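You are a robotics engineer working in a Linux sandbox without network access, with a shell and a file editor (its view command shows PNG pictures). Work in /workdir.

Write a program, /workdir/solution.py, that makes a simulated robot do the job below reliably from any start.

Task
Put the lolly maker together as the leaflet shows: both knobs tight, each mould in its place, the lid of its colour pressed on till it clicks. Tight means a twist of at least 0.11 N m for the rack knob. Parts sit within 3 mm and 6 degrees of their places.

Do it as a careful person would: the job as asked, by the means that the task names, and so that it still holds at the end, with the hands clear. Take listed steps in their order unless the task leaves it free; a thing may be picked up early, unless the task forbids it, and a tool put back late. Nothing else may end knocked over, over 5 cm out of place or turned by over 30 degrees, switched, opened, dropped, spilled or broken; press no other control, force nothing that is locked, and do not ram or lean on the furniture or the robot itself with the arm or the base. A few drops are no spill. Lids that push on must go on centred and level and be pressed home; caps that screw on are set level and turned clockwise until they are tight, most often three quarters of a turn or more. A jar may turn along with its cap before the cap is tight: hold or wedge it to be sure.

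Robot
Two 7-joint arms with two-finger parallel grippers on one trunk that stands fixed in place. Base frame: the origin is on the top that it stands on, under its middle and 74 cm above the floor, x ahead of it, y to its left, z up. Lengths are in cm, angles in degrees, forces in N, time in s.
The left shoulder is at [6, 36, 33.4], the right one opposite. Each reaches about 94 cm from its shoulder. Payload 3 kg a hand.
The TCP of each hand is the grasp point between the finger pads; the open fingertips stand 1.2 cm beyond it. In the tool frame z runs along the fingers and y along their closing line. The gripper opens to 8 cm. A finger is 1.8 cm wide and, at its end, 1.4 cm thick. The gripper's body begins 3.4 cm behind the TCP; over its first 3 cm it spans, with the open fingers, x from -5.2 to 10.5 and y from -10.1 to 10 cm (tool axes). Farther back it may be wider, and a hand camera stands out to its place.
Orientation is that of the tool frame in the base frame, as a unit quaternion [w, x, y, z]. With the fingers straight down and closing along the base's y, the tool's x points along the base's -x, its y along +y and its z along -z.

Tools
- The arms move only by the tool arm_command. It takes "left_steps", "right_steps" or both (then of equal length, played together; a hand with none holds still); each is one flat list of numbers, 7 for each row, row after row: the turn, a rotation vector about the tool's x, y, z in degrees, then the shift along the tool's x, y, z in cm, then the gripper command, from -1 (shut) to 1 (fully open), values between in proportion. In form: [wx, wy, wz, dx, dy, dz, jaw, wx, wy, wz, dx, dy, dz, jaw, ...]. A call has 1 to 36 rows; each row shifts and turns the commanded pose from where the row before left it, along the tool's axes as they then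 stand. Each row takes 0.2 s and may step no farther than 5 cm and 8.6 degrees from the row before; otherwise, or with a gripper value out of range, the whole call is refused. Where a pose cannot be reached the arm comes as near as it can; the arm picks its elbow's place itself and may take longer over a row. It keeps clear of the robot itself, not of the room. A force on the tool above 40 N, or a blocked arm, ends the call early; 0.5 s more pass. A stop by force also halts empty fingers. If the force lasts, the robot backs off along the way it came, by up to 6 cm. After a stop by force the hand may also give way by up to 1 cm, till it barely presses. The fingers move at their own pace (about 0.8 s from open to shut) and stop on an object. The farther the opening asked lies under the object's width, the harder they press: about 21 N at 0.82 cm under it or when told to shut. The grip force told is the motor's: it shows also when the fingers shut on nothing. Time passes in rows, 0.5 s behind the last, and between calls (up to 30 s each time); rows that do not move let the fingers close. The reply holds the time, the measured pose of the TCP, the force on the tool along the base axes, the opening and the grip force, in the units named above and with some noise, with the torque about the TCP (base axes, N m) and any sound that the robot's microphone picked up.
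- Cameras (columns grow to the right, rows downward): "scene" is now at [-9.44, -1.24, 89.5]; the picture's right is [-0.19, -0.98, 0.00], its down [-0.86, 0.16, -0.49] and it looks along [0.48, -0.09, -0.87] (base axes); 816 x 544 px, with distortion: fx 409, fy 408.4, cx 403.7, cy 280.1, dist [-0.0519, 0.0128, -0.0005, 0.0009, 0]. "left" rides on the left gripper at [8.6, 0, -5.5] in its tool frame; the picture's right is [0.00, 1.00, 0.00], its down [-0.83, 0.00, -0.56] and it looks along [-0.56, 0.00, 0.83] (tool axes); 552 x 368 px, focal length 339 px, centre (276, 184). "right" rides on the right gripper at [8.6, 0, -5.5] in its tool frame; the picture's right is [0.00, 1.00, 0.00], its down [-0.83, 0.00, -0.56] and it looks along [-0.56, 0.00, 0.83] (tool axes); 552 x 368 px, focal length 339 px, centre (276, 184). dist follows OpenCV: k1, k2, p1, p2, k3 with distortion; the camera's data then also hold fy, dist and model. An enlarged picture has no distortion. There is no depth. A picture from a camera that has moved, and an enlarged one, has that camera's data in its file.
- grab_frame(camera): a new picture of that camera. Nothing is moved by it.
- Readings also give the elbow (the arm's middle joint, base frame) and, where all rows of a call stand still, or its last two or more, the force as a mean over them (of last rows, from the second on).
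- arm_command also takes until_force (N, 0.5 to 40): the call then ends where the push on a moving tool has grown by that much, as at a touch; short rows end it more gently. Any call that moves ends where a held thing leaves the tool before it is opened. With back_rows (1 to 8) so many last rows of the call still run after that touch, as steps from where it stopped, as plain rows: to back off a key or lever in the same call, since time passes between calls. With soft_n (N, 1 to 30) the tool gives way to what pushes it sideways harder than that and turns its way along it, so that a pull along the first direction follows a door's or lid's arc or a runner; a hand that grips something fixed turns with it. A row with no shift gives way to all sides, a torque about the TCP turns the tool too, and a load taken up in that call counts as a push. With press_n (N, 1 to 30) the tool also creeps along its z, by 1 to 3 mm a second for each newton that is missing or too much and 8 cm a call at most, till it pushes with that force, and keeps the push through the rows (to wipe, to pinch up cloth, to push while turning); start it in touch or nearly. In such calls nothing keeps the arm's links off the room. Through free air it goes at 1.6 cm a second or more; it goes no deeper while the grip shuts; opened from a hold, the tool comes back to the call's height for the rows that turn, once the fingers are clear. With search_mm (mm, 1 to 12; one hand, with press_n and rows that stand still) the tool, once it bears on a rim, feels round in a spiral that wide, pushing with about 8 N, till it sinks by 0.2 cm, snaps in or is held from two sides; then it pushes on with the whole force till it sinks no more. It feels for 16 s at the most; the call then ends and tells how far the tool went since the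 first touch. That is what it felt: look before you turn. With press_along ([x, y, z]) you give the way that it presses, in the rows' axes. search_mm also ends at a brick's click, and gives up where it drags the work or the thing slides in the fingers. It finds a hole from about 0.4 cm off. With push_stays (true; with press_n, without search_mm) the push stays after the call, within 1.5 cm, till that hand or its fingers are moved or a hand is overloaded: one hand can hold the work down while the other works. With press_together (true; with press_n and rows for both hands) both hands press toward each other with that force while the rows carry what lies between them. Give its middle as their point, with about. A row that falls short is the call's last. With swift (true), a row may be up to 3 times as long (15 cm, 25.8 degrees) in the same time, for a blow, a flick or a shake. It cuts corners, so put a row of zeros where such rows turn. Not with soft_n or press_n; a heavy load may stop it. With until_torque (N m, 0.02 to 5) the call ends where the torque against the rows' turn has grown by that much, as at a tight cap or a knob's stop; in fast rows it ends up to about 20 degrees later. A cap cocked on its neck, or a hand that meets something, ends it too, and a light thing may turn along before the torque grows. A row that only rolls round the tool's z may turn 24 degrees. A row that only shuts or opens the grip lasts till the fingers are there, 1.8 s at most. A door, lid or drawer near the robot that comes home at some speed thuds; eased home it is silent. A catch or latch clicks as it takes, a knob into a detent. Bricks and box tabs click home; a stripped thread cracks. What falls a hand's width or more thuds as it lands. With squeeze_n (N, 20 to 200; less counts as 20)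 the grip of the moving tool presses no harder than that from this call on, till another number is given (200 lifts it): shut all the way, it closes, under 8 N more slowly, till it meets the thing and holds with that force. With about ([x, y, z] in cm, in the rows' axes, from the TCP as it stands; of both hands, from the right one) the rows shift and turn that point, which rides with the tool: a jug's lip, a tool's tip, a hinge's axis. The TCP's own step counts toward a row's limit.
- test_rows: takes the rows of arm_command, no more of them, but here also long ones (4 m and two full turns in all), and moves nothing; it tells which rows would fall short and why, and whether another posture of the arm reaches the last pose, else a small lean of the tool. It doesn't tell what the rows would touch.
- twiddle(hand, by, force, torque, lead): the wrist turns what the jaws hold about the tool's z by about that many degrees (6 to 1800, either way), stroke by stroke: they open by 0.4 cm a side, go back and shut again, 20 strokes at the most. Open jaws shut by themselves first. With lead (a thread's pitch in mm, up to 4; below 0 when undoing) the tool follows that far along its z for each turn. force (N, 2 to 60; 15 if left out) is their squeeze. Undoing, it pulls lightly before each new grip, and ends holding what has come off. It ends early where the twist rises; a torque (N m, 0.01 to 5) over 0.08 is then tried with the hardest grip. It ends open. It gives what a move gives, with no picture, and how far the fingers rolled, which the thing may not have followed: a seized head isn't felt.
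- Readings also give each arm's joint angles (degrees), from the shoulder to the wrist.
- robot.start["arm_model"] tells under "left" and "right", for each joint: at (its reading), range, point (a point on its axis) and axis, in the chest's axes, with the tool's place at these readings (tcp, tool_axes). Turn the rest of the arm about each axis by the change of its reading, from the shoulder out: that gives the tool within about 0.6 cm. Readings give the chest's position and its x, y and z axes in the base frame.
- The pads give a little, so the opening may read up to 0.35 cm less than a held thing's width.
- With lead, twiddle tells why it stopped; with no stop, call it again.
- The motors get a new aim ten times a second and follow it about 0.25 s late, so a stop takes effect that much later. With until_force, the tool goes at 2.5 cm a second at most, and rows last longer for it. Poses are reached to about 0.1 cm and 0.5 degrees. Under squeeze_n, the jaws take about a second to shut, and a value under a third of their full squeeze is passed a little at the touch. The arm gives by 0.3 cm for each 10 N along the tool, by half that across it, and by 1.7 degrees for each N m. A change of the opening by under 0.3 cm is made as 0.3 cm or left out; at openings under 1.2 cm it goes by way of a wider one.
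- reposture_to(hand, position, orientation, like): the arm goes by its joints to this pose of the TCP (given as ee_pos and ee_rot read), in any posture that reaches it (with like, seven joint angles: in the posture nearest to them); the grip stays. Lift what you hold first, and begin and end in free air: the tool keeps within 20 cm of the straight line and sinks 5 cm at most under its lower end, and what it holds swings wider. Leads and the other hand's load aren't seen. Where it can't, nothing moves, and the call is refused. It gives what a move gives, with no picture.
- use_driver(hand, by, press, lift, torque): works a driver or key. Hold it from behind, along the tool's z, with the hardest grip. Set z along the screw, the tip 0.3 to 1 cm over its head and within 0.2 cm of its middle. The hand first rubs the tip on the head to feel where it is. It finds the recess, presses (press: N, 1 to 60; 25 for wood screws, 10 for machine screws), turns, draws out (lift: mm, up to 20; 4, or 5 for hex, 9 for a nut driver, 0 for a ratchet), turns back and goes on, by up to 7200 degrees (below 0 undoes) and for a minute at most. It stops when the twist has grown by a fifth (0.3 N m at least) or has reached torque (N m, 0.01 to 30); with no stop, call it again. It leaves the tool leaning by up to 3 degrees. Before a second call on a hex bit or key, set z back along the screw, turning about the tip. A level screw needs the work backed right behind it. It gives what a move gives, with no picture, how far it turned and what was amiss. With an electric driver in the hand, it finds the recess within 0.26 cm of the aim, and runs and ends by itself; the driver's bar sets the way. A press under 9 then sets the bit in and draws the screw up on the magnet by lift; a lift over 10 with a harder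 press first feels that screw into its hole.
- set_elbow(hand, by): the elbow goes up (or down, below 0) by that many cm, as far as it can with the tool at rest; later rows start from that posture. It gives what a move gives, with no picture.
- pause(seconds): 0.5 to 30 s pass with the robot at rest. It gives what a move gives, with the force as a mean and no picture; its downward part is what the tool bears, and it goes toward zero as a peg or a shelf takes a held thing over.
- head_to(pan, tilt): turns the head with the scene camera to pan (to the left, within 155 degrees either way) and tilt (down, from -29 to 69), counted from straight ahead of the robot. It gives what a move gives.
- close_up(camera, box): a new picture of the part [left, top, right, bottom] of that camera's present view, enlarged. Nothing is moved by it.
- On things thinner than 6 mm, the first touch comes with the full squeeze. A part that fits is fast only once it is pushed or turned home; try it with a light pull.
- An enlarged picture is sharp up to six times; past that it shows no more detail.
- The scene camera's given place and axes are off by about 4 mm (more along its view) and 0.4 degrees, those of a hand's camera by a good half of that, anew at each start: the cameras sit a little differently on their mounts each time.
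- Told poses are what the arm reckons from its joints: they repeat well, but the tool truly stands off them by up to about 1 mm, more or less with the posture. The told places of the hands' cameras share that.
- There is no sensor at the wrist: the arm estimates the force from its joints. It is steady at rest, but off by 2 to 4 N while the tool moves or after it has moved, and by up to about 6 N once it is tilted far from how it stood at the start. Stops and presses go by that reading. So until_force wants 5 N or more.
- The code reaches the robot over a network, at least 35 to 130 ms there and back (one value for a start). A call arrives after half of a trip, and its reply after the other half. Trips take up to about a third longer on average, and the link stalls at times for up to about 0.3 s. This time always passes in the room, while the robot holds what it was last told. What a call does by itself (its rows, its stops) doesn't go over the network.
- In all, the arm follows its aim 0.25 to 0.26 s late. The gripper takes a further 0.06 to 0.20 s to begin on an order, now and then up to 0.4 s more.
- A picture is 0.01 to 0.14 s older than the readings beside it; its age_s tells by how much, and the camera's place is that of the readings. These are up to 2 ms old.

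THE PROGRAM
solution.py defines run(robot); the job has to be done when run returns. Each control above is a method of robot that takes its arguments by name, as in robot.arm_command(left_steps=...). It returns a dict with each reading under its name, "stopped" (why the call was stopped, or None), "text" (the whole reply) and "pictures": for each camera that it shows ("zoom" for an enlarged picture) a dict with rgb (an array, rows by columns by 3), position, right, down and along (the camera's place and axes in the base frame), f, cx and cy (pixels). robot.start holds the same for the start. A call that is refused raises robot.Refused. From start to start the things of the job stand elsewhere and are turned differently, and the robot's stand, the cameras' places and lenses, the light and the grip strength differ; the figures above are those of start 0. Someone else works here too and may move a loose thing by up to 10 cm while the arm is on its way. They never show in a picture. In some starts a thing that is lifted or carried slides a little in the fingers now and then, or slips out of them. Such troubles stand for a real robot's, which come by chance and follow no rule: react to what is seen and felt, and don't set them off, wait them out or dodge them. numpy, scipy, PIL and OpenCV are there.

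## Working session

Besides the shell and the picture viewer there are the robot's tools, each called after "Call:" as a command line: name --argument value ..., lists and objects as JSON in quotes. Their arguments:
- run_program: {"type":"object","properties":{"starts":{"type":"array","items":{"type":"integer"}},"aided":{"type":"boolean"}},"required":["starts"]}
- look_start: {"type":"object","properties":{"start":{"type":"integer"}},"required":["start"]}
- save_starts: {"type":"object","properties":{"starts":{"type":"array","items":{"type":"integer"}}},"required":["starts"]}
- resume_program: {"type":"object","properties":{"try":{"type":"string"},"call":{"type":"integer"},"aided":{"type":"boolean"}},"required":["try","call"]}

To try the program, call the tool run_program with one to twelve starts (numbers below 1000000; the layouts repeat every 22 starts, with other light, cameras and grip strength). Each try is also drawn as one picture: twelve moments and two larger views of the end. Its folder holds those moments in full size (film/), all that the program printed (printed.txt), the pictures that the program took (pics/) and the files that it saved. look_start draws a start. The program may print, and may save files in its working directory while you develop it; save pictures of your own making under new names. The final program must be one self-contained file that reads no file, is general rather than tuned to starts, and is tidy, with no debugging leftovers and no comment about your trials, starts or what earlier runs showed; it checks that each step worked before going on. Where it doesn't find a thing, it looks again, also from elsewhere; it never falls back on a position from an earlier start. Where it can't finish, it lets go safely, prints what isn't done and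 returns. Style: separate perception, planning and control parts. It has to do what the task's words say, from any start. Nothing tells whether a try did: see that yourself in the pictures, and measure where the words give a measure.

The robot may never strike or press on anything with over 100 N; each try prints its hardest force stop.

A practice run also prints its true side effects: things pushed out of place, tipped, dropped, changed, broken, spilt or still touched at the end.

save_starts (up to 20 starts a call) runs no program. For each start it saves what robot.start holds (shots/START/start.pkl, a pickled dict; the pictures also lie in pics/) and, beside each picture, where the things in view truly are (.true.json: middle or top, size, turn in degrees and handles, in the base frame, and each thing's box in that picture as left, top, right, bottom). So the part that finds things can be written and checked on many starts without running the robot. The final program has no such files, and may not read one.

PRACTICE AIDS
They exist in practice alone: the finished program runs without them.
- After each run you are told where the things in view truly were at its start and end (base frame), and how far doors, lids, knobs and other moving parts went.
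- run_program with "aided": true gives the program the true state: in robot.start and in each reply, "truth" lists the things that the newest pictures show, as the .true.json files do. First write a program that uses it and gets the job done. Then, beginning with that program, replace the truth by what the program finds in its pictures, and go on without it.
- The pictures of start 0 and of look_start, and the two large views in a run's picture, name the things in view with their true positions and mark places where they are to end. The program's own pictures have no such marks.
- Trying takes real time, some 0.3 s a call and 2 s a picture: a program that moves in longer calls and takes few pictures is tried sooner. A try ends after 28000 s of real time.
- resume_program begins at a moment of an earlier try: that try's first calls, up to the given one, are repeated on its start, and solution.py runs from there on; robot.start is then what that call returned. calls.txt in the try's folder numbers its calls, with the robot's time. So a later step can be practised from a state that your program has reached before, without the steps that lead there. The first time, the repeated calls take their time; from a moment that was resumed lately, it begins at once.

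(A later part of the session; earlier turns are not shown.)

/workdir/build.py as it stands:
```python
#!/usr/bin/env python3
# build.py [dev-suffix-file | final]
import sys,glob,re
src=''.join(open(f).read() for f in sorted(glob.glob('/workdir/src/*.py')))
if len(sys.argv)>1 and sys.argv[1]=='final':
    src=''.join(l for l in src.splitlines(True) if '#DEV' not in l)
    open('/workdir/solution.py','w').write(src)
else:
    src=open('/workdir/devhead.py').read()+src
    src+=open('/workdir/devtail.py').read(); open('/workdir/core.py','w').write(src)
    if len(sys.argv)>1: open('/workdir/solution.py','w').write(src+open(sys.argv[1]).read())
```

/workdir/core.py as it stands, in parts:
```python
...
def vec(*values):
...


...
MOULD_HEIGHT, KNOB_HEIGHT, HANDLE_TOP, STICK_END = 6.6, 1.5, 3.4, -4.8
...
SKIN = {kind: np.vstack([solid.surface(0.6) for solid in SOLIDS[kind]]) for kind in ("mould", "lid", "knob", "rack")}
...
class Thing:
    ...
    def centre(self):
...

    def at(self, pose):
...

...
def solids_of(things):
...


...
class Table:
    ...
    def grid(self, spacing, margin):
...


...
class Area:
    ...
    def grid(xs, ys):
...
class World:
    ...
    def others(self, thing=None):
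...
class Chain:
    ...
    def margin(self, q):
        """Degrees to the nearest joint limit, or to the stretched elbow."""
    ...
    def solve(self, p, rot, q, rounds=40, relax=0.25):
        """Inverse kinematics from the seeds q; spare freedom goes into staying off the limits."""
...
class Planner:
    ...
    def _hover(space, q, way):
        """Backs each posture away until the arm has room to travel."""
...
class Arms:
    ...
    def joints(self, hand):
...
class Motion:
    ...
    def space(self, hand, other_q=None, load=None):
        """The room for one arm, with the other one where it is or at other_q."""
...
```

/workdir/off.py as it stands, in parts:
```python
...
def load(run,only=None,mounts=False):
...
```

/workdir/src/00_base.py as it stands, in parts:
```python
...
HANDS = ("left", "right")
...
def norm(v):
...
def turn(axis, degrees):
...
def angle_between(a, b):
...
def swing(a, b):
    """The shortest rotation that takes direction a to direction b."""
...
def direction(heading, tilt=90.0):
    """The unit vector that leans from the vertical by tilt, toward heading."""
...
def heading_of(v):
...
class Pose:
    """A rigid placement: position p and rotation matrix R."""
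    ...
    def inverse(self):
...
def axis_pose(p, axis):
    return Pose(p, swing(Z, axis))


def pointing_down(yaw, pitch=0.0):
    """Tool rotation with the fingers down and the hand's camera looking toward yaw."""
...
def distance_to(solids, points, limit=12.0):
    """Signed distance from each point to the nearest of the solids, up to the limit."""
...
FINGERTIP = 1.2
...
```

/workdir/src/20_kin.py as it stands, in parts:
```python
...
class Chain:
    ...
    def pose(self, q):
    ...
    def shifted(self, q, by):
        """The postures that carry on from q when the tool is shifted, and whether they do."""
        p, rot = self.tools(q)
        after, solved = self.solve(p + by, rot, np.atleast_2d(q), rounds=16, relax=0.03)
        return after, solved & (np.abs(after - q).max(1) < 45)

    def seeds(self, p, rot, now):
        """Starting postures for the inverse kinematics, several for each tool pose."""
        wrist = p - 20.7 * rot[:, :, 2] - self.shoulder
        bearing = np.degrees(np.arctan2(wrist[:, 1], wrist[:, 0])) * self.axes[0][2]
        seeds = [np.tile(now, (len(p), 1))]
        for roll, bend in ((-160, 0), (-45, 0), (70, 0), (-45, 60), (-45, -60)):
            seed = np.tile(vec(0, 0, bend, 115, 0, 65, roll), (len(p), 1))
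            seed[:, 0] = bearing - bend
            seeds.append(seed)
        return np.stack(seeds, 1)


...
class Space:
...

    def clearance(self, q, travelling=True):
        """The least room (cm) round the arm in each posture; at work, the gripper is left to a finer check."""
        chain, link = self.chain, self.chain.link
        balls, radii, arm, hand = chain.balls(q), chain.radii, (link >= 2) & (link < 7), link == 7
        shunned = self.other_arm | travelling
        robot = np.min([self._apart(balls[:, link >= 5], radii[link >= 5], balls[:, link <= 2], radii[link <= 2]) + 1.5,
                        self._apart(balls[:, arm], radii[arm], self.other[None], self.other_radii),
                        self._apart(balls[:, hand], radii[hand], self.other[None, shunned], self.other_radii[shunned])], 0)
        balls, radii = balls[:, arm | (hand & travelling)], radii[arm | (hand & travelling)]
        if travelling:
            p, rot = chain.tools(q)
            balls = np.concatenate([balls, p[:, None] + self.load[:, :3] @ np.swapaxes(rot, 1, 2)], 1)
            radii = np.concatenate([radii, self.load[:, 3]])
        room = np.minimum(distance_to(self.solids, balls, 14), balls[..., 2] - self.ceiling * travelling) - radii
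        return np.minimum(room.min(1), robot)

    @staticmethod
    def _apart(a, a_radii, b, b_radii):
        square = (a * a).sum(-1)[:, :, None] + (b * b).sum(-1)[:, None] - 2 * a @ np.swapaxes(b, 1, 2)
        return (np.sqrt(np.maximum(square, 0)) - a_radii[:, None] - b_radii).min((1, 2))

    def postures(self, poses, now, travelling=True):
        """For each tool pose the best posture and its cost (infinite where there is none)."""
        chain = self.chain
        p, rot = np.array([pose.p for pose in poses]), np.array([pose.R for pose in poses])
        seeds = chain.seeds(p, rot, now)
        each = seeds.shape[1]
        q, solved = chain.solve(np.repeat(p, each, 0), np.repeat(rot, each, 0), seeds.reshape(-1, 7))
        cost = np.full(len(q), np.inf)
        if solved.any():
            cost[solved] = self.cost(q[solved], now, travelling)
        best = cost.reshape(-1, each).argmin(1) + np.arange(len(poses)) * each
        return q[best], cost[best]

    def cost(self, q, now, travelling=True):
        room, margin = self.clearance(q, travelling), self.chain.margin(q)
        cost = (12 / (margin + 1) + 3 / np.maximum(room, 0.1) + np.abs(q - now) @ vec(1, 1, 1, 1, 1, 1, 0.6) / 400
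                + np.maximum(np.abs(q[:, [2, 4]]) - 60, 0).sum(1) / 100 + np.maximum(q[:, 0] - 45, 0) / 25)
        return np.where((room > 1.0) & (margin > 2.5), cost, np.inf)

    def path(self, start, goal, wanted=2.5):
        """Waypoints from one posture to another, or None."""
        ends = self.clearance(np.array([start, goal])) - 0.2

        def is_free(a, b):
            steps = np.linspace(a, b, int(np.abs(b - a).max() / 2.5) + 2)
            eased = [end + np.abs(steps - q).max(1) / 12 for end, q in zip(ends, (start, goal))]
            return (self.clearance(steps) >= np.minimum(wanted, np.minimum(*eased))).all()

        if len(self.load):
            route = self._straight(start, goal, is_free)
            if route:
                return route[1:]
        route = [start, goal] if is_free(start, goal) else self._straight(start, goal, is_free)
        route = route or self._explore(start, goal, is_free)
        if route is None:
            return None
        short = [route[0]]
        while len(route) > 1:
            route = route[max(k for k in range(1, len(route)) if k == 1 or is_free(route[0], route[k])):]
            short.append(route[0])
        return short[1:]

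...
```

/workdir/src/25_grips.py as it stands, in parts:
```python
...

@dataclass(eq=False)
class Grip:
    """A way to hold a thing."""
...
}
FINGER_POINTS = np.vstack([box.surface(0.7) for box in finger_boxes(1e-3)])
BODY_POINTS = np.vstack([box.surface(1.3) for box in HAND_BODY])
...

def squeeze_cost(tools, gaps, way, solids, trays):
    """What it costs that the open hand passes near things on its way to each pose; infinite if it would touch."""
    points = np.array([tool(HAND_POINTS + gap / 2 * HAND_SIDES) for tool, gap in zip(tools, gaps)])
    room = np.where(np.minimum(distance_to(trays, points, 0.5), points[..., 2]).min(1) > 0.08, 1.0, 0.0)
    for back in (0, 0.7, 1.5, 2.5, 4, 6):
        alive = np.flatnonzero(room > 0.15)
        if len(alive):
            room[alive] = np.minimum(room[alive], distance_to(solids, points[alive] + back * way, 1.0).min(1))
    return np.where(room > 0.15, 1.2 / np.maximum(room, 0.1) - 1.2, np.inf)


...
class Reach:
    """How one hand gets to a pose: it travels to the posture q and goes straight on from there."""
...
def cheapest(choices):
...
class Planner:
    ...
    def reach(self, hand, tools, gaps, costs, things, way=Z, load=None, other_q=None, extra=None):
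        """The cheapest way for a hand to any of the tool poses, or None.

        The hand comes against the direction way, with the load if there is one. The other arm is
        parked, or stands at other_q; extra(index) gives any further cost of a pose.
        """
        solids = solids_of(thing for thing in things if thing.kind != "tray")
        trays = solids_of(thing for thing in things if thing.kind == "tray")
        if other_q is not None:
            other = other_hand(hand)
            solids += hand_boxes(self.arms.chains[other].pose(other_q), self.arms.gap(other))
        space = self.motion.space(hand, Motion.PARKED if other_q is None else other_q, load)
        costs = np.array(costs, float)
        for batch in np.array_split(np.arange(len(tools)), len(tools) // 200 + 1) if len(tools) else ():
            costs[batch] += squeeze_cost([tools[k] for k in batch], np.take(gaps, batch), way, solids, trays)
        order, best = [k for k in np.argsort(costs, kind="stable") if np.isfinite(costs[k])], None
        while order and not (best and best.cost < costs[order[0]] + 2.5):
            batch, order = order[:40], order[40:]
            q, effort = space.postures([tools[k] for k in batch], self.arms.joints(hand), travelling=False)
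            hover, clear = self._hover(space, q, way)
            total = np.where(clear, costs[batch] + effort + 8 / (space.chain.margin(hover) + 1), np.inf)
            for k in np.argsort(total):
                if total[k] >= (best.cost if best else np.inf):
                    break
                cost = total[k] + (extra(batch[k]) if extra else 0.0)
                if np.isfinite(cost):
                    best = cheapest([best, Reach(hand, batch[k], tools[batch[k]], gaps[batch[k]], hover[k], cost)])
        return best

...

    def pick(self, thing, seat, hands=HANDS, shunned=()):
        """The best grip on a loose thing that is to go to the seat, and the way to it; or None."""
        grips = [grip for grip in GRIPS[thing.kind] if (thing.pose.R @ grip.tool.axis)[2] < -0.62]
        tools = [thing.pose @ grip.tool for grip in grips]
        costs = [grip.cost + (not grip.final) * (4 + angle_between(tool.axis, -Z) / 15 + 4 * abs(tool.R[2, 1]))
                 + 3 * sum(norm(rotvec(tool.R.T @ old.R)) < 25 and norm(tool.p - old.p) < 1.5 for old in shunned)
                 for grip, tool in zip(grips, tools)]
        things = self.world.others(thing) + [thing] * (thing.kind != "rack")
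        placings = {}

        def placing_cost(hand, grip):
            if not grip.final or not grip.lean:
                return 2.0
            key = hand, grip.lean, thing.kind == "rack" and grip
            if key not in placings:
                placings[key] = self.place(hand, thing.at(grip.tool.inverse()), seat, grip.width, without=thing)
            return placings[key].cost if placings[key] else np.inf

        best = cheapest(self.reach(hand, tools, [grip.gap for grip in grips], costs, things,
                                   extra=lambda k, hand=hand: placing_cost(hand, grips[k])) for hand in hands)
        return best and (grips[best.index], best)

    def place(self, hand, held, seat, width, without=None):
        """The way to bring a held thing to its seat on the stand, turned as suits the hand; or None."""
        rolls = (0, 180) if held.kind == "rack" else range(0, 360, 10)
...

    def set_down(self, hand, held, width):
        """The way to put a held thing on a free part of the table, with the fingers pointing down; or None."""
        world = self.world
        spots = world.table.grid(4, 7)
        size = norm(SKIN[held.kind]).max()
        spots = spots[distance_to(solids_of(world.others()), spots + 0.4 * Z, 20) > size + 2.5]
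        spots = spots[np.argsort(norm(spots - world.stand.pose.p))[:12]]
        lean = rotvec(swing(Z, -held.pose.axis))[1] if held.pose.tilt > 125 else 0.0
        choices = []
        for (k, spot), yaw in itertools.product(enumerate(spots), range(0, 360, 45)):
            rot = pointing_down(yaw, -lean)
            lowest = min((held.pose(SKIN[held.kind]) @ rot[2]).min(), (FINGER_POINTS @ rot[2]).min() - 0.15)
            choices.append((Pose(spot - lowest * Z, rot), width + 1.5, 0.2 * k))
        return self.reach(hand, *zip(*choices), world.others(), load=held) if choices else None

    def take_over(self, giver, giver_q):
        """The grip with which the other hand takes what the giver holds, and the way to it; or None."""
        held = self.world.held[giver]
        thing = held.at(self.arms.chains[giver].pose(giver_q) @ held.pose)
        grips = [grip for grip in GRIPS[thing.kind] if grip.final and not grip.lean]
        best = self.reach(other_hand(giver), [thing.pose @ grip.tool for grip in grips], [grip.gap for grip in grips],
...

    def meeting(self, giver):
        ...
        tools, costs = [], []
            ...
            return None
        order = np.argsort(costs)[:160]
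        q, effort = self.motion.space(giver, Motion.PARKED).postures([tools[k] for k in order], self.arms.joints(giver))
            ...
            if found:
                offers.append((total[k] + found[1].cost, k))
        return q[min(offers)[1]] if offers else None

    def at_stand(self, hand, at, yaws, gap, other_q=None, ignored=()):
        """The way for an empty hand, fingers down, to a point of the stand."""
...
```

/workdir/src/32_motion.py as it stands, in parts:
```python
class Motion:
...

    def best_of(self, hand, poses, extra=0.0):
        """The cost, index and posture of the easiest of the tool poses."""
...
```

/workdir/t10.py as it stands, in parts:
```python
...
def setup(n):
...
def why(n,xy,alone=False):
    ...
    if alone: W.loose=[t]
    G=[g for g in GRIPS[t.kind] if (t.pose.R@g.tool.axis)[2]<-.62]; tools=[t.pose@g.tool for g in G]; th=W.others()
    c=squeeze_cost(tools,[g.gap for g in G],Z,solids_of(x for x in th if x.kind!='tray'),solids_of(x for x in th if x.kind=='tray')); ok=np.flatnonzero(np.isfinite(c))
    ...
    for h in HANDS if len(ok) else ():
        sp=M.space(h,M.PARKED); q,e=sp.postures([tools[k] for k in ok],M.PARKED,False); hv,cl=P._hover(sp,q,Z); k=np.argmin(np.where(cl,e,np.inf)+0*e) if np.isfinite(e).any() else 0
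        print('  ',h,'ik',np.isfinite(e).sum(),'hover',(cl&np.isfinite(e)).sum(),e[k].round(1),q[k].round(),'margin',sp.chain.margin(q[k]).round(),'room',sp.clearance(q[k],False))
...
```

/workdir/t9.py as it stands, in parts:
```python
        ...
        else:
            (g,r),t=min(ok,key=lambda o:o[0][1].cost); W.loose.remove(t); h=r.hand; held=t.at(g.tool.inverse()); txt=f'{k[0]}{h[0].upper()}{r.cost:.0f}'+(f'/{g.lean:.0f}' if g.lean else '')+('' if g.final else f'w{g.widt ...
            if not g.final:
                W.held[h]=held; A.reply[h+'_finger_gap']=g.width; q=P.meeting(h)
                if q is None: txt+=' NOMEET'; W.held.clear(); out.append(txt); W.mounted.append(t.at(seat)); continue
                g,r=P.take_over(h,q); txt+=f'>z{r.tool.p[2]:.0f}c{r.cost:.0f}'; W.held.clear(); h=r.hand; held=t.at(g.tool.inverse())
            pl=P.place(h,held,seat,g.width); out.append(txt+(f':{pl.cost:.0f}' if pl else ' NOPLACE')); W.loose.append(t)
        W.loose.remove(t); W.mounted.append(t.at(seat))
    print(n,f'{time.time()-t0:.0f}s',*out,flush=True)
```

```bash
cd /workdir && python - <<'E'
p='src/00_base.py'; s=open(p).read()
s=s.replace('''    return Pose(p, swing(Z, axis))
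''','''    """The pose with its z along the axis and its y level."""
    return Pose(p, turn(Z, heading_of(axis)) @ turn(Y, angle_between(axis, Z)))
''')
open(p,'w').write(s)
p='src/20_kin.py'; s=open(p).read()
s=s.replace("+ np.maximum(q[:, 0] - 45, 0) / 25)","\n                + np.maximum(q[:, 0] + q[:, 2] * np.cos(np.radians(q[:, 1])) - 30, 0) / 35)").replace("/ 100 \n","/ 100\n")
open(p,'w').write(s)
p='src/25_grips.py'; s=open(p).read()
a=s.index('@dataclass(eq=False)\nclass Grip'); b=s.index('FINGER_POINTS =')
s=s[:a]+'''# What a grip is good for: putting the thing in its place, passing it to the other hand, or only moving it.
PLACE, PASS, MOVE = "place", "pass", "move"
DETOUR = {PLACE: 2.0, PASS: 6.0, MOVE: 14.0}


@dataclass(eq=False)
class Grip:
    """A way to hold a thing."""
    use: str
    tool: Pose      # in the thing's frame
    width: float
    gap: float      # the opening on the way there
    cost: float
    lean: float = 0.0


def grips_across(use, site, width, leans, spares, backs=(0.0,), cost=0.0):
    """Grips that close across a thing's axis, at the height site(lean), from all round."""
    return [Grip(use, Pose((0, 0, site(lean)), pointing_down(roll, lean)) @ Pose((0, 0, -back)), width, width + spare,
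                 cost + abs(lean) / 14 * (use == PLACE) + (spares[0] - spare) + 2.5 * back, lean)
            for lean in sorted({*leans, *(-lean for lean in leans)})
            for roll in range(0, 360, 15) for spare in spares for back in backs]


def tips_at(height):
    """The site at which the lowest corner of a leaning finger comes down to the height."""
    return lambda lean: height + FINGERTIP * np.cos(np.radians(lean)) + 0.9 * abs(np.sin(np.radians(lean)))


def grips_on_disc():
    """Grips that pinch a lid's disc by its faces, for a lid that lies in a narrow place."""
    return [Grip(MOVE, Pose(direction(roll) * 2.2 - 0.1 * Z, turn(Z, roll) @ turn(Y, -90) @ turn(Z, side) @ turn(X, skew)),
                 1.0, 3.0, abs(skew) / 20)
            for roll in range(0, 360, 15) for side in (-90, 90) for skew in (0, -12, 12, -24, 24)]


SIDEWAYS = (85, 100, 115, 130, 145, 160, 180)
GRIPS = {
    "rack": [Grip(PLACE, Pose((x, y, 0.9), pointing_down(yaw, lean)), 2.68, 4.2, abs(lean) / 7 + (yaw * y < 0), lean)
             for x in (-2.8, 2.8) for y in (-2.9, 2.9) for yaw in (-90, 90) for lean in (0, -10, 10, -20, 20)],
    "knob": grips_across(PLACE, tips_at(0.25), 2.62, (0, 8, 16, 26, 36, 48), (2.2, 1.2), (0.0, 0.3)),
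    "mould": [*grips_across(PLACE, tips_at(4.25), 3.35, (0, 10, 20, 32), (2.0, 1.1)),
              *grips_across(PLACE, lambda lean: 5.6, 3.35, (45, 58), (2.0, 1.1), (0.0, 0.3), 4.0),
              *grips_across(PASS, lambda lean: 1.7, 2.8, SIDEWAYS, (2.2, 1.2), (0.1, 0.45)),
              *grips_across(MOVE, lambda lean: 4.0, 3.1, (45, 58, 72, 85), (2.2, 1.2), (0.0, 0.4))],
    "lid": [*grips_across(PLACE, tips_at(0.95), 1.45, (0, 10, 20, 32), (2.2, 1.2)),
            *grips_across(PASS, lambda lean: -3.2, 0.5, SIDEWAYS, (2.4, 1.4)),
            *grips_across(PASS, lambda lean: -4.2, 0.5, SIDEWAYS, (2.4, 1.4), (0.0, 0.5), 1.0),
            *grips_across(PASS, lambda lean: -2.3, 0.5, SIDEWAYS[:4], (2.4, 1.4), (0.0, 0.6), 1.0),
            *grips_across(PASS, lambda lean: -0.15, 4.2, SIDEWAYS[:3], (1.6, 1.0), cost=4.0),
            *grips_across(MOVE, lambda lean: 2.4, 1.45, (45, 60, 75, 90, 105), (2.0, 1.0), (0.0, 0.5)),
            *grips_on_disc()],
}
'''+s[b:]
s=s.replace("def squeeze_cost(tools, gaps, way, solids, trays):","def squeeze_cost(tools, gaps, way, solids, floors):").replace("distance_to(trays, points, 0.5)","distance_to(floors, points, 0.5)")
s=s.replace('''        solids = solids_of(thing for thing in things if thing.kind != "tray")
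        trays = solids_of(thing for thing in things if thing.kind == "tray")
''','''        floors = [thing for thing in things if thing.kind == "tray" or (thing.kind == "rack" and thing.fast)]
        solids, floors = solids_of(thing for thing in things if thing not in floors), solids_of(floors)
''').replace("way, solids, trays)","way, solids, floors)")
a=s.index('    def pick('); b=s.index('    def place(')
s=s[:a]+'''    def pick(self, thing, seat=None, shunned=(), ignored=None):
        """The best grip on a loose thing that is to go to the seat, or just elsewhere, and the way to it; or None."""
        frame = thing.pose if thing.kind == "rack" else axis_pose(thing.pose.p, thing.pose.axis)
        grips = [grip for grip in GRIPS[thing.kind] if (frame.R @ grip.tool.axis)[2] < -0.62]
        tools = [frame @ grip.tool for grip in grips]
        costs = [grip.cost + DETOUR[grip.use] + (grip.use != PLACE) * angle_between(tool.axis, -Z) / 15
                 + 4 * abs(tool.R[2, 1]) + 3 * sum(norm(tool.R - old.R).max() < 0.4 for old in shunned)
                 for grip, tool in zip(grips, tools)]
        things = [other for other in self.world.others(thing) if other is not ignored] + [thing] * (thing.kind != "rack")
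        placings = {}

        def placing_cost(hand, grip):
            if grip.use != PLACE or not grip.lean or seat is None:
                return 0.0
            key = hand, grip if thing.kind == "rack" else grip.lean
            if key not in placings:
                placings[key] = self.place(hand, thing.at(grip.tool.inverse()), seat, grip.width, without=thing)
            return min(placings[key].cost - DETOUR[PLACE] if placings[key] else np.inf, DETOUR[MOVE])

        best = cheapest(self.reach(hand, tools, [grip.gap for grip in grips], costs, things,
                                   extra=lambda k, hand=hand: placing_cost(hand, grips[k])) for hand in HANDS)
        return best and (grips[best.index], best)

'''+s[b:]
a=s.index('    def set_down('); b=s.index('    def take_over(')
s=s[:a]+'''    def set_down(self, hand, held, width):
        """The way to put a held thing on a free part of the table, upright if the grip allows it; or None."""
        world = self.world
        spots = world.table.grid(4, 9)
        spots = spots[distance_to(solids_of(world.others()), spots + 0.4 * Z, 20) > norm(SKIN[held.kind]).max() + 1.5]
        spots = spots[np.argsort(norm(spots - world.stand.pose.p))][:36:3]
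        upright = swing(held.pose.axis, -Z)
        choices = []
        for (k, spot), yaw, stands in itertools.product(enumerate(spots), range(0, 360, 45), (True, False)):
            rot = pointing_down(yaw) @ upright if stands else pointing_down(yaw)
            lowest = min((held.pose(SKIN[held.kind]) @ rot[2]).min(), (FINGER_POINTS @ rot[2]).min() - 0.2)
            if rot[2, 2] < -0.5:
                choices.append((Pose(spot - lowest * Z, rot), width + 1.5, 0.2 * k + 4 * (stands == (held.kind == "lid"))))
        return self.reach(hand, *zip(*choices), world.others(), load=held) if choices else None

'''+s[b:]
s=s.replace("if grip.final and not grip.lean]","if grip.use == PLACE and not grip.lean]")
a=s.index('    def at_stand(')
s=s[:a]+'''    def at_stand(self, hand, at, yaws, gap, other_q=None):
        """The way for an empty hand, fingers down, to a point of the stand."""
        tools = [self.world.stand.pose @ Pose(at, pointing_down(yaw)) for yaw in yaws]
        return self.reach(hand, tools, [gap] * len(tools), [0.0] * len(tools), self.world.others(), other_q=other_q)
'''
open(p,'w').write(s)
s=open('t9.py').read()
s=s.replace("('' if g.final else f'w{g.width}')","('' if g.use==PLACE else f'{g.use}{g.width}')").replace("if not g.final:","if g.use==MOVE: sd=P.set_down(h,held,g.width); out.append(txt+f' SD{sd and sd.tool.p.round()}'); W.mounted.append(t.at(seat)); continue\n            if g.use==PASS:")
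s=s.replace("W.loose.remove(t); W.mounted.append(t.at(seat))","W.loose.remove(t); W.mounted.append(replace(t.at(seat),fast=True))").replace("print(n,f'{time.time()-t0:.0f}s',*out","print(n,f'{time.time()-t0:.0f}s',*[o for o in out if '/' in o or 'N' in o or 'move' in o]")
open('t9.py','w').write(s)
E
./build.py; (python t9.py 0 1 2 3 4 5 6 7 8 9 10 > o1.txt 2>&1 &  python t9.py 11 12 13 14 15 16 17 18 19 20 21 > o2.txt 2>&1; wait); cat o1.txt o2.txt | sed 's/>z18c[34]:[12]/>/g; s/pass0.5//g'
```

```text
0 31s mR11/-45:2 lL8/115> lL8/115>
1 34s lL8/115> lL8/-100>z17c3:2
2 32s kL4/8:2 kL5/-16:1 mR8/10:2 lL7/-100>z17c3:2 lL7/115>
3 35s kL5/16:1 mL7/-20:2 lL18/-115> lL7/115> lL10/115> lL22move1.0 SD[59.  0.  4.]
4 30s kL5/-8:2 kL6/-36:1 mR14/130pass2.8>z18c2:2 lL7/115> lL10/-115> lL8/85>
5 31s kL6/-36:1 mL7/-10:2 mL5/-10:1 lL7/-115> lR7/115>
6 33s kL4/8:1 mR14/-45:1 lL7/-115> lL22move1.0 SD[55. 36.  4.] lL9/100>
7 24s kL7/36:1 NONE:mouldT86@[ 18. -43.   2.] mR8/85pass2.8> lL6/-32:2 lL9/115> lL8/115>
8 31s kL5/-16:2 mL5/-10:2 lL11/-130>z21c3:2 lR7/-115>
9 29s kL5/-16:2 kL4/-16:2 mL6/-10:2 lL7/-115> lL23move1.0 SD[55.  0.  4.] lL7/-115>
10 24s kL7/-26:2 kL8/36:1 mL6/-10:2 lL8/-115> lL7/115>
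11 28s kL4/-8:1 NONE:mouldT86@[ 19. -39.   2.] lL8/115> lL7/115>
12 34s kL4/-8:1 mL6/-10:1 mL6/-10:1 lR7/-115> lL11/115>
13 23s mR8/85pass2.8> NONE:lidT115@[73. 30.  3.] NONE:lidT69@[75. 19.  2.] lL8/115>
14 26s kL4/8:2 mL13/-115pass2.8>z17c2:2 NONE:mouldT86@[ 42. -30.   2.] mL9/-85pass2.8>z18c1:2 lL7/-115> lL12/-85>
15 29s lL7/-115> lL10/115>
16 31s kL5/8:2 kL7/-16:1 mL8/-32:2 lL10/100> lL7/115>
17 29s kL8/-26:1 mR8/-85pass2.8>z18c2:2 mR8/-85pass2.8>z18c2:1 lL10/-115> lL9/-130>z21c3:2
18 22s kL6/-16:2 kL8/-36:1 mR12/115pass2.8> lL14/85pass4.2>z19c8:2 lL13/-115> lL14/85pass4.2>z19c8:2
19 26s kL8/-16:1 lL7/115> lL8/115> lL8/115>
20 25s kL4/-8:2 kL7/-26:1 lL8/100>
21 31s mL8/-32:1 lL7/-115> lL22move1.0 SD[51. -4.  4.] lL13/85>
```

```bash
cd /workdir && sed -i 's/k=np.argmin(np.where(cl,e,np.inf)+0\*e) if np.isfinite(e).any() else 0/k=np.argmin(e+100*~cl)/; s/tools=\[t.pose@g.tool for g in G\]/tools=[axis_pose(t.pose.p,t.pose.axis)@g.tool for g in G]/; s/if (t.pose.R@g.tool.axis)/if (axis_pose(t.pose.p,t.pose.axis).R@g.tool.axis)/' t10.py && python - <<'E'
from t10 import *
for a in ((7,(18,-43),1),(11,(19,-39),1),(14,(42,-30)),(14,(42,-30),1),(13,(73,30),1),(13,(75,19),1),(6,(73,19),1),(9,(73,19),1),(21,(72,18),1),(3,(81,24),1)): why(*a)
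T,A,W,M,P=setup(14); print([(str(t),t.centre.round()) for t in W.loose if t.kind=='mould'])
E
```

```text
7 green mould [ 17.9 -42.8   1.5] tilt 86 head -175 low -0.02 480 free 56 [(-115, 2.8), (-100, 2.8), (-85, 2.8), (-85, 3.1), (-72, 3.1), (-58, 3.1), (-58, 3.35), (-45, 3.1), (-45, 3.35), (58, 3.1), (58, 3.35), (72, 3.1), (85, 2.8), (85, 3.1), (100, 2.8), (115, 2.8), (130, 2.8)]
   left ik 0 hover 0 inf [-80. -98.  66.  31.  82.  93. 118.] margin 1.0 room [-12.53]
   right ik 10 hover 0 2.5 [-20.  16.   4. 167. -24.  42.   3.] margin 7.0 room [5.59]
11 green mould [ 18.5 -38.7   1.5] tilt 86 head -175 low -0.02 480 free 35 [(-85, 3.1), (-72, 3.1), (-58, 3.1), (-58, 3.35), (-45, 3.1), (-45, 3.35), (58, 3.1), (58, 3.35), (72, 3.1), (85, 3.1), (130, 2.8)]
   left ik 0 hover 0 inf [-47. -98.  79.  70.  77.  72. 118.] margin 2.0 room [-12.61]
   right ik 1 hover 0 2.7 [-15.  16.   8. 167. -16.  41.   4.] margin 7.0 room [4.7]
14 green mould [ 42.  -29.8   1.5] tilt 86 head -35 low -0.03 480 free 0 []
14 green mould [ 42.  -29.8   1.5] tilt 86 head -35 low -0.03 480 free 56 [(-115, 2.8), (-100, 2.8), (-85, 2.8), (-85, 3.1), (-72, 3.1), (-58, 3.1), (-58, 3.35), (-45, 3.1), (-45, 3.35), (58, 3.1), (58, 3.35), (72, 3.1), (85, 2.8), (85, 3.1), (100, 2.8), (115, 2.8), (130, 2.8)]
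   left ik 30 hover 30 2.3 [ 49.  61.  17.  73. -19.  50.  36.] margin 38.0 room [7.2]
   right ik 56 hover 48 1.1 [-27.  32.  23. 133.  11.  53.  23.] margin 41.0 room [7.2]
13 green lid [72.7 29.9  3.1] tilt 115 head 20 low 0.72 950 free 0 []
13 red lid [74.7 18.8  2.5] tilt 69 head -50 low 0.59 722 free 114 [(-90, 1.45), (-85, 4.2), (-75, 1.45), (-60, 1.45), (-45, 1.45), (-32, 1.45), (-20, 1.45), (32, 1.45), (45, 1.45), (60, 1.45), (75, 1.45), (90, 1.45)]
   left ik 75 hover 75 1.2 [ 11.  53.   4.  84.   0.  39. -36.] margin 46.0 room [7.2]
   right ik 2 hover 2 3.3 [  37.   83.   -1.   36.   -3.   32. -100.] margin 6.0 room [6.44]
6 red lid [74.  19.4  3.1] tilt 115 head 25 low 0.71 950 free 10 [(0.0, 1.0)]
   left ik 4 hover 4 1.2 [ -4.  60.  16.  70.  13.  65. -63.] margin 39.0 room [7.2]
   right ik 0 hover 0 inf [  20.   90. -153.   31.  148.  103.  118.] margin 1.0 room [7.2]
9 red lid [76.  21.3  3.1] tilt 115 head 10 low 0.72 950 free 10 [(0.0, 1.0)]
   left ik 2 hover 2 2.5 [ 12.  73. -15.  42.  35.  88.  99.] margin 12.0 room [3.74]
   right ik 0 hover 0 inf [  32.   94. -115.   31.  112.  111.  118.] margin 1.0 room [7.2]
21 red lid [72.5 18.5  3.1] tilt 115 head 25 low 0.71 950 free 8 [(0.0, 1.0)]
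   left ik 2 hover 2 1.3 [  5.  63.   8.  60.   7.  78. -57.] margin 30.0 room [7.17]
   right ik 0 hover 0 inf [  18.   96. -122.   31.  139.  101.  115.] margin 1.0 room [7.2]
3 yellow lid [81.1 24.   3.1] tilt 115 head -95 low 0.71 950 free 28 [(-130, 0.5), (-115, 0.5), (-100, 0.5), (-85, 0.5), (0.0, 1.0), (85, 0.5), (100, 0.5), (115, 0.5), (130, 0.5)]
   left ik 8 hover 8 1.3 [ 11.  54.   1.  83. -27.  33.  23.] margin 45.0 room [7.2]
   right ik 0 hover 0 inf [  14.   90. -106.   31.  109.  107.  118.] margin 1.0 room [7.2]
[('red mould', array([ 27., -28.,   4.])), ('yellow mould', array([ 50., -10.,   3.])), ('green mould', array([ 20., -39.,   2.])), ('green mould', array([ 42., -30.,   2.])), ('red mould', array([ 39., -33.,   2.])), ('yellow mould', array([ 42., -17.,   4.]))]
```

```bash
cd /workdir && python - <<'E'
p='src/25_grips.py'; s=open(p).read()
a=s.index('def grips_on_disc'); b=s.index('SIDEWAYS =')
s=s[:a]+'''def grips_along(radius, z, width, gap, skews):
    """Grips that close along a thing's axis, for a thing that lies in a narrow place."""
    return [Grip(MOVE, Pose(direction(roll) * radius + z * Z, turn(Z, roll) @ turn(Y, -90) @ turn(Z, side) @ turn(X, skew)),
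                 width, gap, 1.0 + abs(skew) / 20)
            for roll in range(0, 360, 15) for side in (-90, 90) for skew in skews]


'''+s[b:]
s=s.replace("*grips_on_disc()]","*grips_along(2.2, -0.1, 1.0, 3.0, (0, -12, 12, -24, 24))]")
s=s.replace("(45, 58, 72, 85), (2.2, 1.2), (0.0, 0.4))],","(45, 58, 72, 85), (2.2, 1.2), (0.0, 0.4)),\n              *grips_along(1.45, MOULD_HEIGHT / 2, MOULD_HEIGHT, 8.0, (0,))],")
s=s.replace('''    gap: float
    q: np.ndarray
    cost: float
''','''    gap: float
    way: np.ndarray
    q: np.ndarray
    cost: float
    grip: Grip = None
''').replace("gaps[batch[k]], hover[k], cost)","gaps[batch[k]], way, hover[k], cost)")
a=s.index('        best = cheapest(self.reach(hand, tools, [grip.gap'); b=s.index('    def place(')
s=s[:a]+'''        def along(way):
            skin = thing.pose(SKIN[thing.kind])
            room = distance_to(solids_of(self.world.others(thing)), skin + np.arange(9)[:, None, None] * way, 0.3).min(1)
            cost = 8 * (room.min() < room[0] - 0.3) + 2 * (way[2] < 1) * max(9 - self.world.table.room(thing.centre + 12 * way), 3)
            return cheapest(self.reach(hand, tools, [grip.gap for grip in grips], np.add(costs, cost), things, way,
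                                       extra=lambda k, hand=hand: placing_cost(hand, grips[k])) for hand in HANDS)

        best = along(Z) or cheapest(along(direction(heading, 35)) for heading in range(0, 360, 60))
        return best and replace(best, grip=grips[best.index])

'''+s[b:]
s=s.replace("        return best and (grips[best.index], best)\n","        return best and replace(best, grip=grips[best.index])\n")
s=s.replace("total[k] + found[1].cost","total[k] + found.cost")
s=s.replace('''"""The best grip on a loose thing that is to go to the seat, or just elsewhere, and the way to it; or None."""''','''"""The way to the best grip on a loose thing that is to go to the seat, or just elsewhere; or None."""''')
s=s.replace('''"""The grip with which the other hand takes what the giver holds, and the way to it; or None."""''','''"""The way for the other hand to take what the giver holds, or None."""''')
open(p,'w').write(s)
s=open('t9.py').read()
s=s.replace("(g,r),t=min(ok,key=lambda o:o[0][1].cost);","r,t=min(ok,key=lambda o:o[0].cost); g=r.grip;").replace("g,r=P.take_over(h,q);","r=P.take_over(h,q); g=r.grip;").replace("+('' if g.use==PLACE","+(f'way{heading_of(r.way):.0f}' if r.way[2]<1 else '')+('' if g.use==PLACE")
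open('t9.py','w').write(s)
E
./build.py; (python t9.py 7 11 > o1.txt 2>&1 &  python t9.py  14 > o2.txt 2>&1; wait); cat o1.txt o2.txt | sed 's/>z18c[34]:[12]/>/g; s/pass0.5//g'
```

```text
7 26s kL7/36:1 mR37way-60move6.6 SD[51. -8.  3.] mR8/85pass2.8> lL6/-32:2 lL9/115> lL8/115>
11 25s kL4/-8:1 NONE:mouldT86@[ 19. -39.   2.] lL8/115> lL7/115>
14 24s kL4/8:2 mL13/-115pass2.8>z17c2:2 mL19move6.6 SD[47. 48.  3.] mL9/-85pass2.8>z18c1:2 lL7/-115> lL12/-85>
```

```bash
cd /workdir && python - <<'E'
from t10 import *
rng=np.random.default_rng(0)
for n,xy in ((11,(19,-39)),(7,(18,-43)),(4,(19,-42)),(14,(20,-39))):
    T,A,W,M,P=setup(n); t=min(W.loose,key=lambda t:norm(t.centre[:2]-xy)); W.loose=[t]; F=axis_pose(t.pose.p,t.pose.axis)
    G=[g for g in GRIPS[t.kind] if (F.R@g.tool.axis)[2]<-.62]; tools=[F@g.tool for g in G]; th=W.others()
    c=squeeze_cost(tools,[g.gap for g in G],Z,solids_of(x for x in th if x.kind!='tray'),solids_of(x for x in th if x.kind=='tray')); ok=np.flatnonzero(np.isfinite(c))
    sp=M.space('right',M.PARKED); ch=sp.chain; K=60; res=[]
    for k in ok:
        q,s=ch.solve(np.tile(tools[k].p,(K,1)),np.tile(tools[k].R,(K,1,1)),rng.uniform(ch.low*.7,ch.high*.8,(K,7)),60); q=q[s]
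        if not len(q): continue
        e=sp.cost(q,M.PARKED,False); hv,cl=P._hover(sp,q,Z); e=np.where(cl,e+8/(ch.margin(hv)+1),np.inf); j=e.argmin()
        if np.isfinite(e[j]): res.append((e[j]+c[k],G[k].use,G[k].lean,G[k].width,q[j].round(),hv[j].round(),ch.pose(hv[j]).p.round()))
    print(n,len(res)); [print('  ',round(r[0],1),*r[1:]) for r in sorted(res,key=lambda r:r[0])[:8:2]]
E
```

```text
11 1
   5.6 pass 130 2.8 [ 73.  37. -54. 165.  45.  53. -39.] [ 116.   40. -104.  170.   30.   76.  -36.] [ 20. -39.  13.]
7 7
   4.4 pass 130 2.8 [  80.  -52. -118.  162.  -69.   78.   35.] [ 52. -45. -78. 168. -46.  88.  23.] [ 20. -43.  13.]
   6.3 move 0.0 6.6 [-139.  -60.  114.  164.   77.   92.  -26.] [-118.  -57.   80.  170.   55.  101.  -17.] [ 18. -44.  14.]
   7.1 pass -85 2.8 [ -62.   18.   15.  169. -150.    7.  -82.] [ -64.  -22.   26.  171. -159.  -30.  -63.] [ 19. -43.  16.]
   8.1 pass -85 2.8 [ -61.   17.   14.  169. -151.    7.  -81.] [ -64.  -22.   26.  171. -159.  -30.  -63.] [ 19. -43.  16.]
4 3
   3.6 pass 130 2.8 [ 37.  23. -38. 166.  11.  41. -21.] [ 46. -27. -64. 168. -32.  76.  12.] [ 21. -42.  13.]
   6.0 move 0.0 6.6 [-136.  -59.  114.  164.   78.   92.  -23.] [-115.  -54.   79.  170.   56.   99.  -13.] [ 19. -43.  14.]
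14 4
   3.8 pass 130 2.8 [ 72.  37. -54. 163.  44.  53. -39.] [ 116.   36. -105.  169.   26.   74.  -32.] [ 21. -39.  13.]
   6.7 pass -85 2.8 [ -45.   16.   14.  169. -149.    7.  -67.] [ -50.  -22.   28.  171. -158.  -30.  -48.] [ 21. -39.  15.]
```

```bash
cd /workdir && python - <<'E'
p='src/20_kin.py'; s=open(p).read()
s=s.replace('''        for roll, bend in ((-160, 0), (-45, 0), (70, 0), (-45, 60), (-45, -60)):
            seed = np.tile(vec(0, 0, bend, 115, 0, 65, roll), (len(p), 1))
            seed[:, 0] = bearing - bend
            seeds.append(seed)
''','''        for roll, swung in ((-160, 0), (-45, 0), (70, 0), (-45, 70), (-45, -70)):
            seed = np.tile(vec(0, abs(swung) / 2, swung, 115 + abs(swung) / 2, -swung / 2, 65, roll), (len(p), 1))
            seed[:, 0] = bearing - swung
            seeds.append(seed)
''')
a=s.index('    def clearance(self'); b=s.index('    @staticmethod\n    def _apart')
s=s[:a]+'''    def rooms(self, q, travelling=True):
        """For each posture, the least room (cm) round the arm and its height over the ceiling.

        When the arm is not travelling, the gripper and its load are left to a finer check.
        """
        chain, link = self.chain, self.chain.link
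        balls, radii, arm, hand = chain.balls(q), chain.radii, (link >= 2) & (link < 7), link == 7
        shunned = self.other_arm | travelling
        robot = np.min([self._apart(balls[:, link >= 5], radii[link >= 5], balls[:, link <= 2], radii[link <= 2]) + 1.5,
                        self._apart(balls[:, arm], radii[arm], self.other[None], self.other_radii),
                        self._apart(balls[:, hand], radii[hand], self.other[None, shunned], self.other_radii[shunned])], 0)
        balls, radii = balls[:, arm | (hand & travelling)], radii[arm | (hand & travelling)]
        if travelling:
            p, rot = chain.tools(q)
            balls = np.concatenate([balls, p[:, None] + self.load[:, :3] @ np.swapaxes(rot, 1, 2)], 1)
            radii = np.concatenate([radii, self.load[:, 3]])
        room, height = (distance_to(self.solids, balls, 14) - radii).min(1), (balls[..., 2] - radii).min(1)
        return np.array([np.min([room, robot, height], 0), height - self.ceiling * travelling])

'''+s[b:]
s=s.replace("room, margin = self.clearance(q, travelling), self.chain.margin(q)","room, margin = self.rooms(q, travelling).min(0), self.chain.margin(q)")
s=s.replace('''        ends = self.clearance(np.array([start, goal])) - 0.2
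''','''        ends = self.rooms(np.array([start, goal])).T - 0.2
''').replace('''            eased = [end + np.abs(steps - q).max(1) / 12 for end, q in zip(ends, (start, goal))]
            return (self.clearance(steps) >= np.minimum(wanted, np.minimum(*eased))).all()''','''            eased = [end[:, None] + np.abs(steps - q).max(1) / 12 for end, q in zip(ends, (start, goal))]
            return (self.rooms(steps) >= np.minimum(wanted, np.minimum(*eased))).all()''')
s=s.replace("np.abs(after - q).max(1) < 45","np.abs(after - q).max(1) < 60")
open(p,'w').write(s)
p='src/25_grips.py'; s=open(p).read()
a=s.index('    @staticmethod\n    def _hover'); b=s.index('    def pick(')
s=s[:a]+'''    @staticmethod
    def _hover(space, q, way):
        """Backs each posture away until the arm has room to travel, or as far as it can; and what that costs."""
        hover, cost = q.copy(), np.full(len(q), np.inf)
        lack, follows = np.full(len(q), 5.0), np.ones(len(q), bool)
        for _ in range(7):
            q, solved = space.chain.shifted(q, np.minimum(lack, 5)[:, None] * way)
            (room, height), margin = space.rooms(q), space.chain.margin(q)
            follows &= solved
            lack = np.maximum(2.5 - np.minimum(room, height), 0)
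            now = np.where(follows & (room > 1.2) & (margin > 2.5), lack + 8 / (margin + 1), np.inf)
            hover[now < cost], cost = q[now < cost], np.minimum(now, cost)
            if (lack * follows).max() < 0.3:
                break
        return hover, cost

'''+s[b:]
s=s.replace('''            hover, clear = self._hover(space, q, way)
            total = np.where(clear, costs[batch] + effort + 8 / (space.chain.margin(hover) + 1), np.inf)
''','''            hover, cramp = self._hover(space, q, way)
            total = costs[batch] + effort + cramp
''')
open(p,'w').write(s)
E
./build.py; (python t9.py 7 11 > o1.txt 2>&1 &  python t9.py 4 14 > o2.txt 2>&1; wait); cat o1.txt o2.txt | sed 's/>z18c[34]:[12]/>/g; s/pass0.5//g'
```

```text
7 30s kL7/36:1 mR37way-60move6.6 SD[51. -8.  3.] mR9/-85pass2.8>z18c2:1 lL6/-32:1 lL9/115> lL8/115>
11 31s kL4/-8:1 NONE:mouldT86@[ 19. -39.   2.] lL8/115> lL7/115>
4 31s kL4/-8:2 kL6/-36:1 mR14/130pass2.8> lL7/115> lL10/-115> lL8/85>
14 27s kL4/8:2 mL13/-115pass2.8>z17c2:2 mL19move6.6 SD[47. 48.  3.] mL9/-85pass2.8>z18c2:2 lL7/-115> lL12/-85>
```

```bash
cd /workdir && python - <<'E'
p='src/20_kin.py'; s=open(p).read()
a=s.index('    def postures(self'); b=s.index('    def cost(self')
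s=s[:a]+'''    def postures(self, poses, now, travelling=True):
        """Postures for the tool poses: for each, the index of its pose, its joint angles and its cost."""
        chain = self.chain
        p, rot = np.array([pose.p for pose in poses]), np.array([pose.R for pose in poses])
        seeds = chain.seeds(p, rot, now)
        index = np.repeat(np.arange(len(poses)), seeds.shape[1])
        q, solved = chain.solve(p[index], rot[index], seeds.reshape(-1, 7))
        _, distinct = np.unique(np.column_stack([index, np.rint(q / 25)])[solved], axis=0, return_index=True)
        index, q = index[solved][distinct], q[solved][distinct]
        cost = self.cost(q, now, travelling) if len(q) else np.zeros(0)
        usable = np.isfinite(cost)
        return index[usable], q[usable], cost[usable]

'''+s[b:]
open(p,'w').write(s)
p='src/25_grips.py'; s=open(p).read()
a=s.index('            q, effort = space.postures([tools[k] for k in batch]'); b=s.index('        return best\n')
s=s[:a]+'''            index, q, effort = space.postures([tools[k] for k in batch], self.arms.joints(hand), travelling=False)
            if not len(q):
                continue
            index, (hover, cramp) = np.take(batch, index), self._hover(space, q, way)
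            for cost, k, q in sorted(zip(costs[index] + effort + cramp, index, hover), key=lambda entry: entry[0]):
                if cost >= (best.cost if best else np.inf):
                    break
                best = cheapest([best, Reach(hand, k, tools[k], gaps[k], way, q, cost + (extra(k) if extra else 0.0))])
'''+s[b:]
a=s.index('        order = np.argsort(costs)[:160]'); b=s.index('    def at_stand(')
s=s[:a]+'''        order, offers = np.argsort(costs)[:160], []
        for cost, q in self.motion.choices(giver, [tools[k] for k in order], np.take(costs, order))[:30]:
            found = len(offers) < 5 and self.take_over(giver, q)
            if found:
                offers.append((cost + found.cost, q))
        return min(offers, key=lambda offer: offer[0])[1] if offers else None

'''+s[b:]
open(p,'w').write(s)
p='src/32_motion.py'; s=open(p).read()
a=s.index('    def best_of(')
s=s[:a]+'''    def choices(self, hand, poses, costs):
        """The cost and posture of each way to any of the tool poses, the cheapest first, with the other arm parked."""
        index, q, effort = self.space(hand, self.PARKED).postures(poses, self.arms.joints(hand))
        return sorted(zip(np.take(costs, index) + effort, q), key=lambda choice: choice[0])
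'''
open(p,'w').write(s)
E
./build.py; (python t9.py 7 11 > o1.txt 2>&1 &  python t9.py 4 14 > o2.txt 2>&1; wait); cat o1.txt o2.txt | sed 's/>z18c[34]:[12]/>/g; s/pass0.5//g'
```

```text
7 29s kL7/36:1 mR25/-85way0pass2.8>z18c2:2 mR9/-85pass2.8>z18c2:1 lL6/-32:1 lL10/115> lL8/115>
11 28s kL4/-8:1 NONE:mouldT86@[ 19. -39.   2.] lL8/115> lL7/115>
4 28s kL4/-8:2 kL6/-36:1 mR14/130pass2.8> lL7/115> lL10/-115> lL8/85>
14 24s kL4/8:2 mL13/-115pass2.8>z17c2:2 mL19move6.6 SD[47. 48.  3.] mL9/-85pass2.8>z18c2:2 lL7/-115> lL12/-85>
```

```bash
cd /workdir && python - <<'E'
from t10 import *
T,A,W,M,P=setup(11); t=min(W.loose,key=lambda t:norm(t.centre[:2]-(19,-39))); F=axis_pose(t.pose.p,t.pose.axis)
print([(str(x),x.centre.round()) for x in W.others() if norm(x.centre-t.centre)<25]); W.loose=[t]
G=[g for g in GRIPS[t.kind] if (F.R@g.tool.axis)[2]<-.62]; tools=[F@g.tool for g in G]; th=W.others()
c=squeeze_cost(tools,[g.gap for g in G],Z,solids_of(x for x in th if x.kind!='tray'),solids_of(x for x in th if x.kind=='tray')); ok=np.flatnonzero(np.isfinite(c))
print([(G[k].use,G[k].lean,G[k].gap,round(tools[k].tilt),round(tools[k].R[2,1],2)) for k in ok if G[k].use==PASS])
sp=M.space('right',M.PARKED); ch=sp.chain
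k=[k for k in ok if G[k].lean==130][0]; S=ch.seeds(tools[k].p[None],tools[k].R[None],M.PARKED)[0]; q,s=ch.solve(np.tile(tools[k].p,(6,1)),np.tile(tools[k].R,(6,1,1)),S); print(S.round(),q.round(),s,sp.rooms(q,False)[0],ch.margin(q),P._hover(sp,q,Z)[1],sep='\n')
E
```

```text
[('tray', array([ 27., -22.,   0.])), ('red mould', array([ 29., -28.,   4.])), ('green mould', array([ 19., -39.,   2.])), ('red mould', array([ 28., -36.,   4.]))]
[('pass', 130, 4.0, 136, np.float64(0.0))]
[[ -30.  -15.    0.  105.    0.   88.  -20.]
 [  -3.    0.    0.  115.    0.   65. -160.]
 [  -3.    0.    0.  115.    0.   65.  -45.]
 [  -3.    0.    0.  115.    0.   65.   70.]
 [ -73.   35.   70.  150.  -35.   65.  -45.]
 [  67.   35.  -70.  150.   35.   65.  -45.]]
[[-15.  16.   8. 167. -16.  41.   4.]
 [ -9.  16.   3. 167. -13.  41.   2.]
 [ -5.  16.  -0. 168. -11.  41.   1.]
 [ -0.  16.  -4. 168.  -8.  40.  -1.]
 [-36.  18.  24. 167. -26.  44.  12.]
 [ 54.  25. -43. 167.  26.  44. -25.]]
[ True  True  True  True  True  True]
[4.7 4.7 4.7 4.7 4.7 4.7]
[6.64 6.52 6.44 6.37 7.28 7.33]
[9.02 9.02 9.02 9.03 9.   1.74]
```

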